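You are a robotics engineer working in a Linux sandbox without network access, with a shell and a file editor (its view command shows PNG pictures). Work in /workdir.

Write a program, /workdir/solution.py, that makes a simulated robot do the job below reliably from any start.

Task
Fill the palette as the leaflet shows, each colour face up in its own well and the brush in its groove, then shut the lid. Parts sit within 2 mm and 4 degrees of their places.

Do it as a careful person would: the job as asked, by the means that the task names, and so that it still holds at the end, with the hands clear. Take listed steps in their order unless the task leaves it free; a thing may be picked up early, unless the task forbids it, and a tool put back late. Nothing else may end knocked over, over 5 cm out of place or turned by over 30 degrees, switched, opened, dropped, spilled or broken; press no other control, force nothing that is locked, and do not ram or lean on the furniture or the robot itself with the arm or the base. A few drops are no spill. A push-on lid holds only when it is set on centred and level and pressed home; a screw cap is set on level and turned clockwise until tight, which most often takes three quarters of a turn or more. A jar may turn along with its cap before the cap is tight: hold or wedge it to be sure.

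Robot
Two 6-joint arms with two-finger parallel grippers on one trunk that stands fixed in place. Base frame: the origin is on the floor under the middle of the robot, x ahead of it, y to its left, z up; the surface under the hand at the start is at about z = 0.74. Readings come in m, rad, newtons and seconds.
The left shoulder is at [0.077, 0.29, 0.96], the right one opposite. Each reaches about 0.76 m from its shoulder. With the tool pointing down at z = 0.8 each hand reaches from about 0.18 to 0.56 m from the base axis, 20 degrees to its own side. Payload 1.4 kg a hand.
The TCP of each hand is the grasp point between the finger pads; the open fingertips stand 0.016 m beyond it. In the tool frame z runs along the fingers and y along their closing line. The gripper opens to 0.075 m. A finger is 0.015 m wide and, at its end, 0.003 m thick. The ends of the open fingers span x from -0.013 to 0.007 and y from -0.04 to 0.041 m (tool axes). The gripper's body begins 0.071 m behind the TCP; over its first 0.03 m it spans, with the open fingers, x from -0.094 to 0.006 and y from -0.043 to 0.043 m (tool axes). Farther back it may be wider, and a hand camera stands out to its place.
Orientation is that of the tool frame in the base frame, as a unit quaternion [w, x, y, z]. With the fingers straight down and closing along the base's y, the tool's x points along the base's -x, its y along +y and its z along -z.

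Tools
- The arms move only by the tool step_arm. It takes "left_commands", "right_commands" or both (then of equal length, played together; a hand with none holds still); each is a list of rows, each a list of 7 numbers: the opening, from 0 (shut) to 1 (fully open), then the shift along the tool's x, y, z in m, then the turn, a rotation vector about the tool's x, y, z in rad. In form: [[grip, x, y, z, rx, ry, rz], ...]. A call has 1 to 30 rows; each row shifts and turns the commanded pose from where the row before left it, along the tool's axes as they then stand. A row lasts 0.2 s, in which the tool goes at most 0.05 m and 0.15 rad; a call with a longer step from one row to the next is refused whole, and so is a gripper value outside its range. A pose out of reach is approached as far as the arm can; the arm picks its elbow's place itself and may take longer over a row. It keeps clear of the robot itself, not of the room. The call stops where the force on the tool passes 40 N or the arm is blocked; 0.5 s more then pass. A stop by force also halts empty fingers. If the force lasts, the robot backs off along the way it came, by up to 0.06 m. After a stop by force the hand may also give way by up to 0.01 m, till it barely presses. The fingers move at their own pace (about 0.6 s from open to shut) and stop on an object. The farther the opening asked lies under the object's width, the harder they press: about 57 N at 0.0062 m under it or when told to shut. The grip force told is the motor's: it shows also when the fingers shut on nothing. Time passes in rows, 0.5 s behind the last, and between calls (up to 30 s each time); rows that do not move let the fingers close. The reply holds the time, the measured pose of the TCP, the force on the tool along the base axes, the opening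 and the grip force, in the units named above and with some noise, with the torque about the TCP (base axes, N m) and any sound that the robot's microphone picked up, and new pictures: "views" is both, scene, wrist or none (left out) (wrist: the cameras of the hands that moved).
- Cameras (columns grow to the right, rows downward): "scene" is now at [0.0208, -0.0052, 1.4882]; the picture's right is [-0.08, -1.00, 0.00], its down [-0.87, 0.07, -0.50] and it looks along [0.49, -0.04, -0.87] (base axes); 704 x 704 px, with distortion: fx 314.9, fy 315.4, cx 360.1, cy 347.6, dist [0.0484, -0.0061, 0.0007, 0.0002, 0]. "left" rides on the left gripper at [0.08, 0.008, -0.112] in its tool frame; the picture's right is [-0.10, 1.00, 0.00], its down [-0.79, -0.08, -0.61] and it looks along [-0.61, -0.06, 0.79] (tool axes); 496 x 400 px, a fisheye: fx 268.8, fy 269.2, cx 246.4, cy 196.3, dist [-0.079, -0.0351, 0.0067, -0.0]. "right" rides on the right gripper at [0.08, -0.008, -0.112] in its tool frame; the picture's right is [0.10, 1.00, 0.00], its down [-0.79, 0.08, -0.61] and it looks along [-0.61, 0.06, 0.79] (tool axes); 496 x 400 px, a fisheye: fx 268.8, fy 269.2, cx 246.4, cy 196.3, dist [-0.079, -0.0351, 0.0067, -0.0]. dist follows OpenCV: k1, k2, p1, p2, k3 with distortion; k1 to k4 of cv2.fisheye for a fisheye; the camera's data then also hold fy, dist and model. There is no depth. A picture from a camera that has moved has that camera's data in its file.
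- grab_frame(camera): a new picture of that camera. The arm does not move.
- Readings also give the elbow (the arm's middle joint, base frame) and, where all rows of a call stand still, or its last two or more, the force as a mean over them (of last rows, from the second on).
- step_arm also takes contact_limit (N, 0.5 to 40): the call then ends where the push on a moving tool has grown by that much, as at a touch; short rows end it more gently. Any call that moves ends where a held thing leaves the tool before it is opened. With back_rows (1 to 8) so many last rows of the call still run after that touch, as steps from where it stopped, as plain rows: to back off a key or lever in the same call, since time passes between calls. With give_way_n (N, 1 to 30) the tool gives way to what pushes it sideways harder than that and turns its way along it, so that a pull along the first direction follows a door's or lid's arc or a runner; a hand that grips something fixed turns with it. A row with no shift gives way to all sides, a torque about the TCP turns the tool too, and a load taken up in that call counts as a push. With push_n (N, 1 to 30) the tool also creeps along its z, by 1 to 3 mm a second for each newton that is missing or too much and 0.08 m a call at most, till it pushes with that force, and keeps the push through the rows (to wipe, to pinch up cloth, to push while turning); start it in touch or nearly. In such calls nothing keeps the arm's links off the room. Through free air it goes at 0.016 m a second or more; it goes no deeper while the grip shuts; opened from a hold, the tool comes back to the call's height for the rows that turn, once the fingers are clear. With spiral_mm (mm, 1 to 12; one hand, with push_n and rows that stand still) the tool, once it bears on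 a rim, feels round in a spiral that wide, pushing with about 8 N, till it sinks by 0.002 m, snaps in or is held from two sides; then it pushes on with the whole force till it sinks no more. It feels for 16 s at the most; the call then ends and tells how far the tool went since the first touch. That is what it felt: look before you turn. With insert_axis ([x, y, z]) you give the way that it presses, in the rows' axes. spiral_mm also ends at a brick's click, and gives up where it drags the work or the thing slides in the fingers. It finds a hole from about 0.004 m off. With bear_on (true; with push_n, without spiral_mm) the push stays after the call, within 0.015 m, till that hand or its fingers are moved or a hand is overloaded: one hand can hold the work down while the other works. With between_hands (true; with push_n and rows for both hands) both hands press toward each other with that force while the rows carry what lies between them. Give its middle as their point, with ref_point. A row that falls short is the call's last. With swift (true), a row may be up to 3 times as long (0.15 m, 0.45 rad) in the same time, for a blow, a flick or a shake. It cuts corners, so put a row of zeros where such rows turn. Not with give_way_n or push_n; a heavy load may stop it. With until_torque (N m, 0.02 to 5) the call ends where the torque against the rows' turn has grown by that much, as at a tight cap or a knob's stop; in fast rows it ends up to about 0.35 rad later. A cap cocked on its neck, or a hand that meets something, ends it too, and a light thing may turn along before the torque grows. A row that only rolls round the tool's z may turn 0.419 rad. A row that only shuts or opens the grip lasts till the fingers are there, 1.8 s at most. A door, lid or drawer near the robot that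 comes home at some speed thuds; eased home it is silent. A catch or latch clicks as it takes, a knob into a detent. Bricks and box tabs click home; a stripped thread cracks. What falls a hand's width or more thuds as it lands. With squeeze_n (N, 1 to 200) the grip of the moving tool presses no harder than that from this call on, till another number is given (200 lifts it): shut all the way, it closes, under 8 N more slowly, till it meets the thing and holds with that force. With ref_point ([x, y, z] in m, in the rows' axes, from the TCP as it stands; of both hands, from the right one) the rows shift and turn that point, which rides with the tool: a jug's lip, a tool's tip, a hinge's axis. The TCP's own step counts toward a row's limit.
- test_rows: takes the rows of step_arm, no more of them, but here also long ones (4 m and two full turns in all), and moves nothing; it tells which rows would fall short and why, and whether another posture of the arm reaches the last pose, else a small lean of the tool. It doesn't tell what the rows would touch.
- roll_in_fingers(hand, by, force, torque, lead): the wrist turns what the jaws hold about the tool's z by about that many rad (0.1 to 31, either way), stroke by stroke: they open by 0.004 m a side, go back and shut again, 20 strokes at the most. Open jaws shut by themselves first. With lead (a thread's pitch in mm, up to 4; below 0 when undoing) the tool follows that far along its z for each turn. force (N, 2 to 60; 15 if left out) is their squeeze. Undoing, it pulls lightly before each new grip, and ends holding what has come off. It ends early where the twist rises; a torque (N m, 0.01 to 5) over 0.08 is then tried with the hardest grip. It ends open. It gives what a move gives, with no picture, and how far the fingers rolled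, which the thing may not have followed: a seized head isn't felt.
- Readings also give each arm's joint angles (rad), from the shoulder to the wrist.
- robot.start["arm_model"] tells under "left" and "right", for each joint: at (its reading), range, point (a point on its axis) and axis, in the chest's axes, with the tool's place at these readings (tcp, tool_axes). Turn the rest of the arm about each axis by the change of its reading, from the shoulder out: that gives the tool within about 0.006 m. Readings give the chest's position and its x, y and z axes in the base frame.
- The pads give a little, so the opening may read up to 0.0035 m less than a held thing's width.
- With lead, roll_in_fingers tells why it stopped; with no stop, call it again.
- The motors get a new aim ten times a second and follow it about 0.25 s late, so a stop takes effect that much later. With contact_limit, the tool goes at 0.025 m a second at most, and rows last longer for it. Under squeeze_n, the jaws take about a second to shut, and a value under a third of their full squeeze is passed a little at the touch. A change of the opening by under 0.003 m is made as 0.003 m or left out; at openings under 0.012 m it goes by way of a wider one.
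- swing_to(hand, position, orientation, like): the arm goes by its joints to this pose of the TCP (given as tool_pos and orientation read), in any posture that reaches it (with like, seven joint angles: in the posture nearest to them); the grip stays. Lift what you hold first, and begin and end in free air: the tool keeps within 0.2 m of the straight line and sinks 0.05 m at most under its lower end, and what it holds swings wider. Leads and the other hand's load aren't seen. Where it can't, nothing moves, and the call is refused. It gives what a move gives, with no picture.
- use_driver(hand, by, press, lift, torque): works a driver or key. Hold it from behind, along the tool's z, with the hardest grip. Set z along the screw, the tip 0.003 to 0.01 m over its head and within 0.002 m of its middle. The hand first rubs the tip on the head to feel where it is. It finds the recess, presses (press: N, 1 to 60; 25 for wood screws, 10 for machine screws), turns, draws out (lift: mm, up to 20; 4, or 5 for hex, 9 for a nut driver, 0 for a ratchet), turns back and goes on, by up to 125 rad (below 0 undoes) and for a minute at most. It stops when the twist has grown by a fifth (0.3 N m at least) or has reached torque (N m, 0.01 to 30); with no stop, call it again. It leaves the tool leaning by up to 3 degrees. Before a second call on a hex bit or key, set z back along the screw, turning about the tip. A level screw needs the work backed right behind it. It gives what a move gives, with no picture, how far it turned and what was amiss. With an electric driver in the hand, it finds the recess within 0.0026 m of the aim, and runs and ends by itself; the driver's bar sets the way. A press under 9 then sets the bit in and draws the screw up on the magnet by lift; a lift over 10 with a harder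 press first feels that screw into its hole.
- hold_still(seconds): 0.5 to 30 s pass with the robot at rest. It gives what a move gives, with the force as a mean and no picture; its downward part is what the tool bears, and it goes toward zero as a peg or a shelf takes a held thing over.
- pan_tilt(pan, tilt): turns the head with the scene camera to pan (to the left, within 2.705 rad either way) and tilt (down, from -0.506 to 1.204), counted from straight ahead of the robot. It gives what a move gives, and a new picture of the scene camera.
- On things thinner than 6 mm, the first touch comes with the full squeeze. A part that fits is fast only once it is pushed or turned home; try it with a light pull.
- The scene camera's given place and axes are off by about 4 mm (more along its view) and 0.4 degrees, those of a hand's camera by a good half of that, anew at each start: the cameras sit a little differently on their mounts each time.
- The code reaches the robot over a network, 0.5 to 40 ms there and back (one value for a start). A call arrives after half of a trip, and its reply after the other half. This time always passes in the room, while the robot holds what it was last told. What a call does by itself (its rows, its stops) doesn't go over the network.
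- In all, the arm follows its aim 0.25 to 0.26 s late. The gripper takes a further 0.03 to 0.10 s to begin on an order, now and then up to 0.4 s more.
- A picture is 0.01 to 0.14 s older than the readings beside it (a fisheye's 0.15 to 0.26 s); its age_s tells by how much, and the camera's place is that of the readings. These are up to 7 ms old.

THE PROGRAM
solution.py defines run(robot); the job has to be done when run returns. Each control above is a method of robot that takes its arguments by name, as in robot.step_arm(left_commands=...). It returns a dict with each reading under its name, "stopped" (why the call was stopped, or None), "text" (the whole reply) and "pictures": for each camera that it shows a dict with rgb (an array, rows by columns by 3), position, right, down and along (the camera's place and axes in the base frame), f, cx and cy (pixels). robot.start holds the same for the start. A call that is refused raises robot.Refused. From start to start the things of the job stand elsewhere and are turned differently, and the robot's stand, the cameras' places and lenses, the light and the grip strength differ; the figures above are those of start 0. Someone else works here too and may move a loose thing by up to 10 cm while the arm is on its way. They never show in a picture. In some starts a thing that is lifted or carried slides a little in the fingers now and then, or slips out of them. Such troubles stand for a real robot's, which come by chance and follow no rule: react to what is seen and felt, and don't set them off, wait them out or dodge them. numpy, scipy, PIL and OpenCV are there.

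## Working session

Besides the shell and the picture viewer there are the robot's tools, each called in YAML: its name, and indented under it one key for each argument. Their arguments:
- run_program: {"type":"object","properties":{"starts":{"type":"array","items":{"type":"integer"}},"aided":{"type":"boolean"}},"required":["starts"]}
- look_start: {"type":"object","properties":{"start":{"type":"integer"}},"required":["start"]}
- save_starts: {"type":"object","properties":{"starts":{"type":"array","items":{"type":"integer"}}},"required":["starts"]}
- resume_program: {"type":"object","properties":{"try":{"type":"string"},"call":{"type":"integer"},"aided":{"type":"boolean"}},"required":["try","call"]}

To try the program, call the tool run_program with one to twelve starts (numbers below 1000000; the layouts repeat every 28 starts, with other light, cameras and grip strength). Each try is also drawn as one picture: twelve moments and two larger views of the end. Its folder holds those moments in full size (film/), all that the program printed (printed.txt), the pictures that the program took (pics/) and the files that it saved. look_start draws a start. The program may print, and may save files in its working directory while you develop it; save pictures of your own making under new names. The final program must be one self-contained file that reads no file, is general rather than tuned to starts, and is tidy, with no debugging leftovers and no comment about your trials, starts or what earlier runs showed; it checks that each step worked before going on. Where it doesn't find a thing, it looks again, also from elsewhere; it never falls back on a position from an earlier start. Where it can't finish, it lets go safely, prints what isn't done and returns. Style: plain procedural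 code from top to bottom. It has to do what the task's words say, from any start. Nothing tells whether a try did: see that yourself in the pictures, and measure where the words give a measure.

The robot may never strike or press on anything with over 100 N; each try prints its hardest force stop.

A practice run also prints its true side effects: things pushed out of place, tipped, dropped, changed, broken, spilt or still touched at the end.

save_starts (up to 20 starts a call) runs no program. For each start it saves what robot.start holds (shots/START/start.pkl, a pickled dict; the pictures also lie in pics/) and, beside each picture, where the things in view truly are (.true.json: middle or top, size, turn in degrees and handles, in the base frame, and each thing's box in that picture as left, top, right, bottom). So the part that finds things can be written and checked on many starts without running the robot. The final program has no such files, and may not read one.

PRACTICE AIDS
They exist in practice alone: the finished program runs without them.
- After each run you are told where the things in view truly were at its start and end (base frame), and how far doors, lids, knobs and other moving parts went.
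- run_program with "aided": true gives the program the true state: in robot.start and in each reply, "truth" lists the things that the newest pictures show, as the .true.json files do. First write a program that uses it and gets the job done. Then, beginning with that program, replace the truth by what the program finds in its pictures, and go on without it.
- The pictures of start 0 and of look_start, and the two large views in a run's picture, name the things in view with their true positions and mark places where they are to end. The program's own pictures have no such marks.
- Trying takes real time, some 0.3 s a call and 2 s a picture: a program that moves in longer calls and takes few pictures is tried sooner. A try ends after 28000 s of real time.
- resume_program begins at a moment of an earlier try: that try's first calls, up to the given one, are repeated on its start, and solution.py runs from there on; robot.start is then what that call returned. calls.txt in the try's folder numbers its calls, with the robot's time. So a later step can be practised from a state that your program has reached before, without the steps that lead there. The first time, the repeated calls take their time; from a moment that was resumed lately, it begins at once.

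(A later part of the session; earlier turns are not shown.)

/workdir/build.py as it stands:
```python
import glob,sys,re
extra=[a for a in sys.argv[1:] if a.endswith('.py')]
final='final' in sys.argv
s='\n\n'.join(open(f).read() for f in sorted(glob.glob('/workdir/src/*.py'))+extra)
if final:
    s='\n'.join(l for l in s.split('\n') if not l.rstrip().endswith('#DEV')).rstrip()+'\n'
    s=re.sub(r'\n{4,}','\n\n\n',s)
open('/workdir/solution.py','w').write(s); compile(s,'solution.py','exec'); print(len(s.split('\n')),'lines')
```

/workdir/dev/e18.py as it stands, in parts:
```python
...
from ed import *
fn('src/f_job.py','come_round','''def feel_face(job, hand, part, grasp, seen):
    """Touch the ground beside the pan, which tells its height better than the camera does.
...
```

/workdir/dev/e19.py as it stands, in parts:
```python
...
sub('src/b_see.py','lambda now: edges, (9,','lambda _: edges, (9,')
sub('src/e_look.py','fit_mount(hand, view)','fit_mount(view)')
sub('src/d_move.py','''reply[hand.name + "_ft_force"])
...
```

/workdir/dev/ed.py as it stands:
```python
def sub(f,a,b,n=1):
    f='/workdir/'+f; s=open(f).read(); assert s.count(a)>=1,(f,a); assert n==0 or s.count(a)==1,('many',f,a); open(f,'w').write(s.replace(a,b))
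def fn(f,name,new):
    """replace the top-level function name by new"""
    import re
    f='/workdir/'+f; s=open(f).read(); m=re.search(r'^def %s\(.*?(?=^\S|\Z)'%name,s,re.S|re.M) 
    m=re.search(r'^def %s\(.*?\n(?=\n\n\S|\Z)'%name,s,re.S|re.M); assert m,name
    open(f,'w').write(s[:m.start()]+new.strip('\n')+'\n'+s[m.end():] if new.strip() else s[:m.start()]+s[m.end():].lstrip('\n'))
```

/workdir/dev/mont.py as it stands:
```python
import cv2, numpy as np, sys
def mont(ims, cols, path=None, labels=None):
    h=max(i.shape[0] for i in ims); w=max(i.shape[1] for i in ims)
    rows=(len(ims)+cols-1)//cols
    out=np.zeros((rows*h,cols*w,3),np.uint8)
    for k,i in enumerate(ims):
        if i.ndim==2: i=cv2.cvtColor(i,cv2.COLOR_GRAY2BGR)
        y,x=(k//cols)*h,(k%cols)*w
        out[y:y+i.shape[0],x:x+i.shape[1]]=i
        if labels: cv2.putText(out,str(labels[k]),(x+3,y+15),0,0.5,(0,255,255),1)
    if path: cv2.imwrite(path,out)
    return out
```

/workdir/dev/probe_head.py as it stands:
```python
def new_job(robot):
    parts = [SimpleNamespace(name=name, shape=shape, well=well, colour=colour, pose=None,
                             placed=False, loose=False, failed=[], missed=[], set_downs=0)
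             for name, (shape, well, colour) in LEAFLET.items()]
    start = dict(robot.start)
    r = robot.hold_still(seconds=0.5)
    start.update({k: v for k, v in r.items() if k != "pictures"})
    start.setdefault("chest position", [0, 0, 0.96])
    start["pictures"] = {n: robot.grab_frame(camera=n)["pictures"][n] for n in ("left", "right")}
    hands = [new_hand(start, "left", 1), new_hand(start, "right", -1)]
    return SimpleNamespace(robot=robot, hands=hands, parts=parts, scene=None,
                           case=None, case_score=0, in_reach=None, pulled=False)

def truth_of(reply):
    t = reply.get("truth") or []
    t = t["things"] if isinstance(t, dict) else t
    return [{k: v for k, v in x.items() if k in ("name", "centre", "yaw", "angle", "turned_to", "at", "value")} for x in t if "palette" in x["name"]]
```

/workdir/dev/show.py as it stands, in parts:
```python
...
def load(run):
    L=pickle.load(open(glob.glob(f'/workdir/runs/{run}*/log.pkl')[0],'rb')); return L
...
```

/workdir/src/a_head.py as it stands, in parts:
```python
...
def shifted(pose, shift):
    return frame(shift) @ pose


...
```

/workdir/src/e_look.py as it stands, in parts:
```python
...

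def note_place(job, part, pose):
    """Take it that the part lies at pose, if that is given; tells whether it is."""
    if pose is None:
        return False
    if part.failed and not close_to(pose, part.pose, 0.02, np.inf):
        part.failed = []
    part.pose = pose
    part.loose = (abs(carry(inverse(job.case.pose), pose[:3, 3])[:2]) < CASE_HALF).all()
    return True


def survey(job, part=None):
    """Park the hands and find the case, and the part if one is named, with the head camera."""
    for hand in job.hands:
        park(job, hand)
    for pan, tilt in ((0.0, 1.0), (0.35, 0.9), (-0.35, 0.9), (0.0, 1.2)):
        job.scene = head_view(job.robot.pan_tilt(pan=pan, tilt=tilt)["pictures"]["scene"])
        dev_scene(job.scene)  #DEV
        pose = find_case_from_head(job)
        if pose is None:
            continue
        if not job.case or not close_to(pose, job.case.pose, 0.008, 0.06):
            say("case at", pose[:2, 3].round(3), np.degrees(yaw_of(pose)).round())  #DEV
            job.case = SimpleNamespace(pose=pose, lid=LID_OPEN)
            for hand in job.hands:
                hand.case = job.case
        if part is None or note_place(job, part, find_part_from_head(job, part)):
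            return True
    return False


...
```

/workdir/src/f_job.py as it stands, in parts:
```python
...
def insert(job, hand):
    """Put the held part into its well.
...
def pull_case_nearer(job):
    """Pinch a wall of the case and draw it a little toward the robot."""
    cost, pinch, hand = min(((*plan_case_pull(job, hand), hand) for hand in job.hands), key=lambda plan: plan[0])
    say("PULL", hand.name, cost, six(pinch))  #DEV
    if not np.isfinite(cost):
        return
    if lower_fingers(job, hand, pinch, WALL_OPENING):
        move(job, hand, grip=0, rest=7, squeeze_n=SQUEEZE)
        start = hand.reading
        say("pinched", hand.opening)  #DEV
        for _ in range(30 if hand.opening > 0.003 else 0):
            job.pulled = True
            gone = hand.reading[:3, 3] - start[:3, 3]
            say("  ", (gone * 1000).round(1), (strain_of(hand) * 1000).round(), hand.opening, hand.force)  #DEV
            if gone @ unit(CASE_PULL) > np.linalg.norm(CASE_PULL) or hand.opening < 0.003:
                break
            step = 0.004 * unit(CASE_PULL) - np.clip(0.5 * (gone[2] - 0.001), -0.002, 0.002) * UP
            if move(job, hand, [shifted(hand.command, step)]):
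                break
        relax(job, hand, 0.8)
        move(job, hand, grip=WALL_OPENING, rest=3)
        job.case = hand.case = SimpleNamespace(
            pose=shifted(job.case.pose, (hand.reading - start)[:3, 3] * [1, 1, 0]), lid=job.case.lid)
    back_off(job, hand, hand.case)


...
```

resume_program:
  try: "runs/029_start204"
  call: 157
  aided: false

```text
start 204: the program ran to its end; ended at 212 s after 2 calls; force stops 0; side effects: pan red is still touched; palette lid is still touched; picture: runs/032_start204/film.png
truly, at the start (base frame, m): palette case middle [0.466, 0.033, 0.745], turned -17.0 degrees; round colour pan middle [0.41, 0.397, 0.748], turned -86.0 degrees; round colour pan middle [0.5, -0.201, 0.748], turned -86.0 degrees; round colour pan middle [0.482, 0.334, 0.748], turned -86.0 degrees; round colour pan middle [0.419, 0.262, 0.748], turned -86.0 degrees; round colour pan middle [0.414, 0.33, 0.748], turned -86.0 degrees; round colour pan middle [0.478, 0.402, 0.748], turned -86.0 degrees; round colour pan middle [0.495, -0.134, 0.748], turned -86.0 degrees; round colour pan middle [0.486, 0.266, 0.748], turned -86.0 degrees; oblong powder pan middle [0.437, -0.308, 0.748], turned -86.0 degrees; oblong powder pan middle [0.505, -0.288, 0.748], turned -86.0 degrees; double-ended brush middle [0.428, -0.18, 0.756], turned -86.0 degrees; palette lid middle [0.492, 0.12, 0.81], turned to 108.7 degrees (shut 0.0, open 108.0); pressed pan tray middle [0.448, 0.332, 0.745], turned -86.0 degrees; pan and brush tray middle [0.467, -0.221, 0.748], turned -86.0 degrees; face cloth middle [0.496, 0.566, 0.758], its own corners [[0.594, 0.654, 0.756], [0.405, 0.655, 0.747], [0.396, 0.503, 0.747], [0.594, 0.476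, 0.751]], 39% lying open
truly, at the end (base frame, m): palette case middle [0.475, 0.027, 0.745], turned -19.0 degrees; round colour pan middle [0.5, -0.201, 0.748], turned -86.0 degrees; round colour pan middle [0.339, 0.091, 0.787], turned 136.0 degrees; round colour pan middle [0.514, 0.051, 0.75], turned 25.0 degrees; round colour pan middle [0.495, -0.134, 0.748], turned -86.0 degrees; oblong powder pan middle [0.437, -0.308, 0.748], turned -86.0 degrees; oblong powder pan middle [0.505, -0.288, 0.748], turned -86.0 degrees; double-ended brush middle [0.428, -0.18, 0.756], turned -86.0 degrees; palette lid middle [0.48, 0.043, 0.797], turned to 38.2 degrees (shut 0.0, open 108.0); pressed pan tray middle [0.448, 0.332, 0.745], turned -86.0 degrees; pan and brush tray middle [0.467, -0.221, 0.748], turned -86.0 degrees
truly, parts that move: palette lid turns from 0 (shut) to 108 (open) degrees: 108.7 at the start, 38.2 to 109.7 on the way, 38.2 at the end
time_s: 212.3
left_tool_pos: [0.3352, 0.0821, 0.8028]
left_orientation: [-0.044, 0.803, 0.594, 0.015]
left_ft_force: [-4.7, 2.0, 0.1]
left_ft_torque: [0.01, 0.0, -0.06]
left_opening: 0.0306
left_gripper_force: 32.7
left_joint angles: [0.799, 0.63, 0.0, 1.744, 0.852, 1.614, -1.066]
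left_elbow: [0.182, 0.1742, 1.1729]
right_tool_pos: [0.2542, -0.453, 0.9469]
right_orientation: [0.002, 0.248, 0.969, -0.002]
right_ft_force: [-0.2, 0.7, -0.3]
right_ft_torque: [-0.05, 0.02, 0.0]
right_opening: 0.0365
right_gripper_force: 0.0
right_joint angles: [-0.642, 0.075, 0.0, 1.878, 1.183, 1.571, -0.141]
right_elbow: [0.0921, -0.3239, 1.2231]
left joints allow a turn about the tool's z of: [0.873, -3.316]
chest position: [0.0001, 0.0002, 0.9602]
chest axes: [[1.0, 0.0, 0.0], [0.0, 1.0, 0.0], [0.0, 0.0, 1.0]]
head pan, tilt: [0.0, 1.002]
```

```bash
cd /workdir; ls runs/032_start204/film runs/032_start204/pics; python - <<'E'
import pickle,numpy as np,sys
np.set_printoptions(suppress=True,linewidth=200)
L=pickle.load(open('runs/030_start204/log.pkl','rb'))
for e in L:
    if e['kind']=='route' and e['n']==36: print(e['route'].round(3))
E
```

```text
runs/032_start204/film:
00_204s.png
01_204s.png
02_204s.png
03_212s.png
04_212s.png
05_212s.png
06_212s.png
07_212s.png
08_212s.png
09_212s.png
10_212s.png
11_212s.png

runs/032_start204/pics:
187_scene.json
187_scene.png
188_left.json
188_left.png
[[ 0.479  0.329  0.779  0.169 -0.075 -0.03 ]
 [ 0.27   0.36   0.782 -0.848 -0.082 -0.015]
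 [ 0.27   0.09   0.785 -1.865 -0.088  0.   ]
 [ 0.383  0.077  0.785 -1.865 -0.088  0.   ]
 [ 0.473  0.077  0.785 -1.865 -0.088  0.   ]]
```

View /workdir/runs/032_start204/film.png

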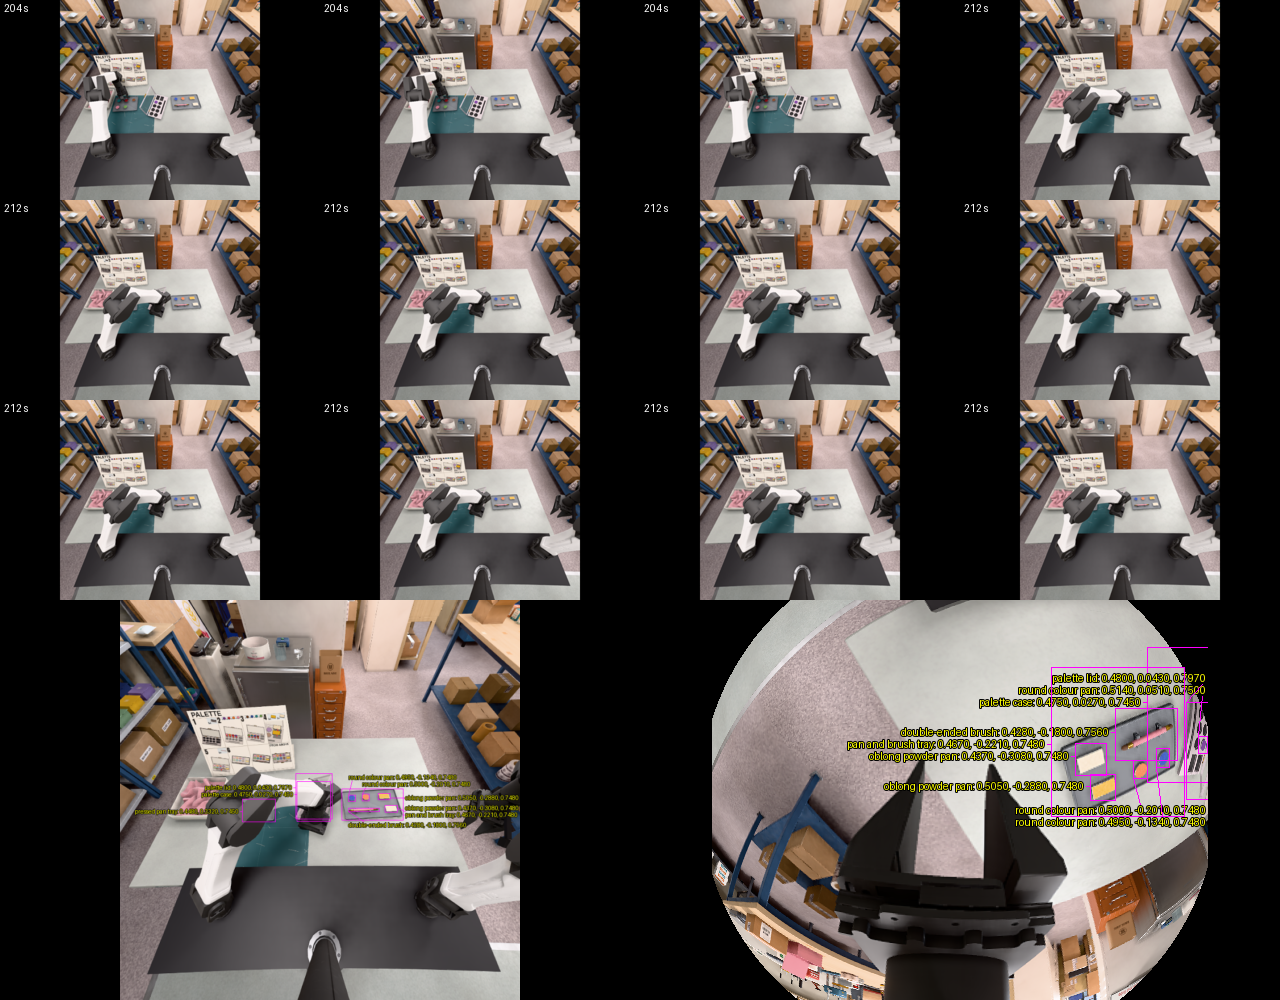

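```bash
cd /workdir; python - <<'E'
import sys,glob,re,cv2,json
import numpy as np
sys.path.insert(0,'dev')
from mont import mont
fs=sorted(glob.glob('runs/029_start206/pics/*_*.png'),key=lambda f:int(re.findall(r'(\d+)_[a-z]+.png',f)[0]))
fs=[f for f in fs if 3<int(re.findall(r'(\d+)_[a-z]+.png',f)[0])<27 and 'scene' not in f]
for f in fs:
    j=json.load(open(f[:-3]+'json')); print(f.split('/')[-1], np.round(j['position'],3), np.round(j['along'],2), np.round(j['right'],2))
ims=[cv2.resize(cv2.imread(f),None,fx=.8,fy=.8) for f in fs[:8]]
mont(ims,4,'view/a.png',[f.split('/')[-1] for f in fs[:8]])
E
head -22 runs/029_start206/calls.txt | tr '\n' ';'
```

```text
004_left.png [0.229 0.101 1.026] [ 0.5  -0.42 -0.76] [0.64 0.77 0.  ]
006_left.png [0.248 0.318 1.025] [ 0.36 -0.54 -0.76] [0.84 0.55 0.01]
007_left.png [0.21  0.122 1.027] [ 0.65 -0.   -0.76] [-0.  1. -0.]
010_right.png [ 0.226 -0.099  1.023] [ 0.51  0.42 -0.76] [-0.64  0.77 -0.  ]
012_right.png [ 0.247 -0.319  1.026] [ 0.36  0.54 -0.76] [-0.84  0.54 -0.01]
013_right.png [ 0.208 -0.12   1.024] [ 0.65  0.   -0.76] [-0.  1.  0.]
016_left.png [0.315 0.036 0.915] [ 0.6  -0.05 -0.79] [ 0.08  1.   -0.  ]
023_left.png [0.371 0.028 0.902] [ 0.73  0.07 -0.68] [-0.09  1.    0.01]
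1 1.4 s step_arm;2 2.7 s step_arm;3 3.8 s pan_tilt;4 11.7 s step_arm;5 14.1 s step_arm;6 17.5 s step_arm;7 20.2 s step_arm;8 24.0 s step_arm;9 26.4 s step_arm;10 29.8 s step_arm;11 32.6 s step_arm;12 39.6 s step_arm;13 40.9 s step_arm;14 42.0 s step_arm;15 45.9 s step_arm;16 46.9 s pan_tilt;17 56.6 s step_arm;18 57.8 s step_arm;19 58.5 s step_arm;20 59.5 s step_arm;21 60.3 s step_arm;22 61.0 s step_arm;
```

View /workdir/view/a.png

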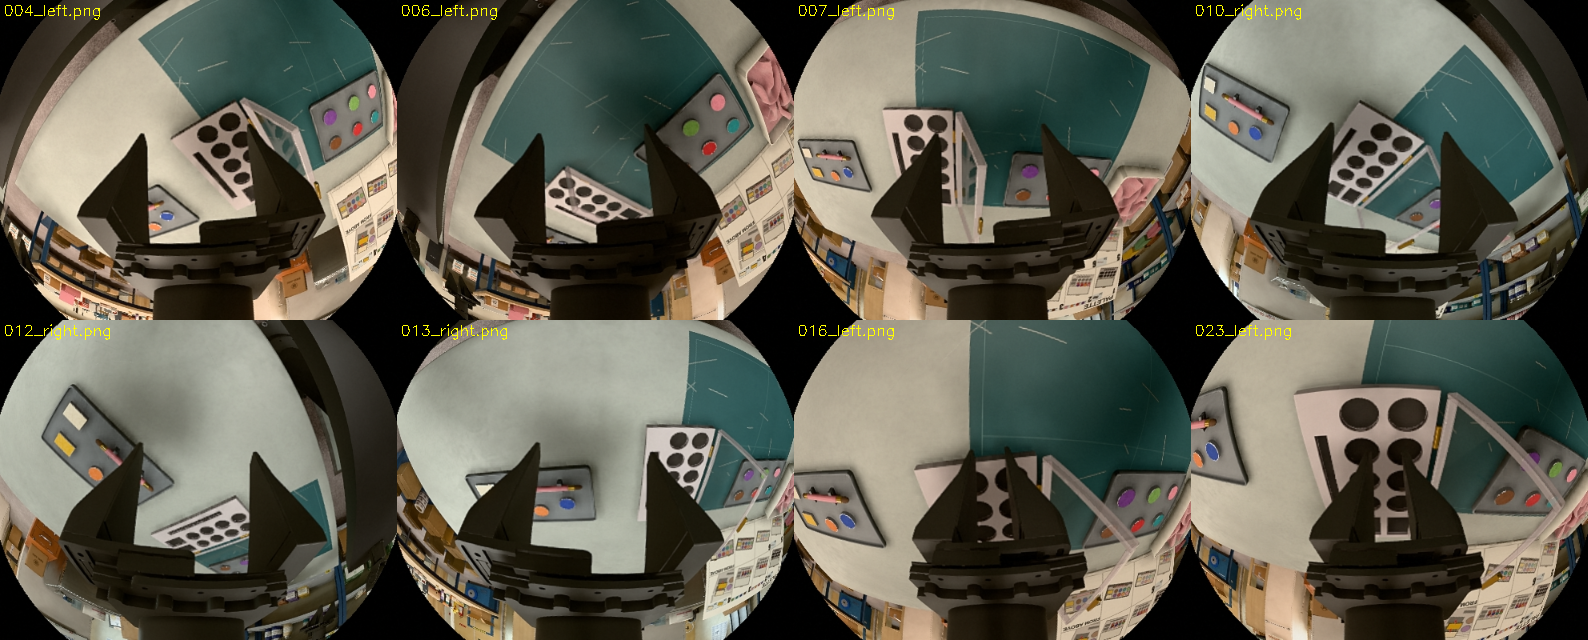

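```bash
cd /workdir; cp -r src old/src_030; python - <<'E'
import sys; sys.path.insert(0,'dev')
from ed import *
sub('src/f_job.py','''        job.case = hand.case = SimpleNamespace(
            pose=shifted(job.case.pose, (hand.reading - start)[:3, 3] * [1, 1, 0]), lid=job.case.lid)
''','''        note_case(job, shifted(job.case.pose, (hand.reading - start)[:3, 3] * [1, 1, 0]))
''')
sub('src/e_look.py','''            job.case = SimpleNamespace(pose=pose, lid=LID_OPEN)
            for hand in job.hands:
                hand.case = job.case
''','''            note_case(job, pose)
''')
sub('src/e_look.py','''def note_place(job, part, pose):''','''def note_case(job, pose):
    """Take it that the case stands at pose, for both hands too."""
    job.case = SimpleNamespace(pose=pose, lid=LID_OPEN)
    for hand in job.hands:
        hand.case = job.case


def note_place(job, part, pose):''')
E
python build.py; grep -n "\.case = " src/*.py
```

```text
1845 lines
src/e_look.py:71:        hand.case = job.case
src/e_look.py:78:    job.case = SimpleNamespace(pose=pose, lid=LID_OPEN)
src/e_look.py:80:        hand.case = job.case
src/e_look.py:210:    hand.case = SimpleNamespace(pose=pose, lid=hand.case.lid)
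src/f_job.py:369:        job.case = down
```

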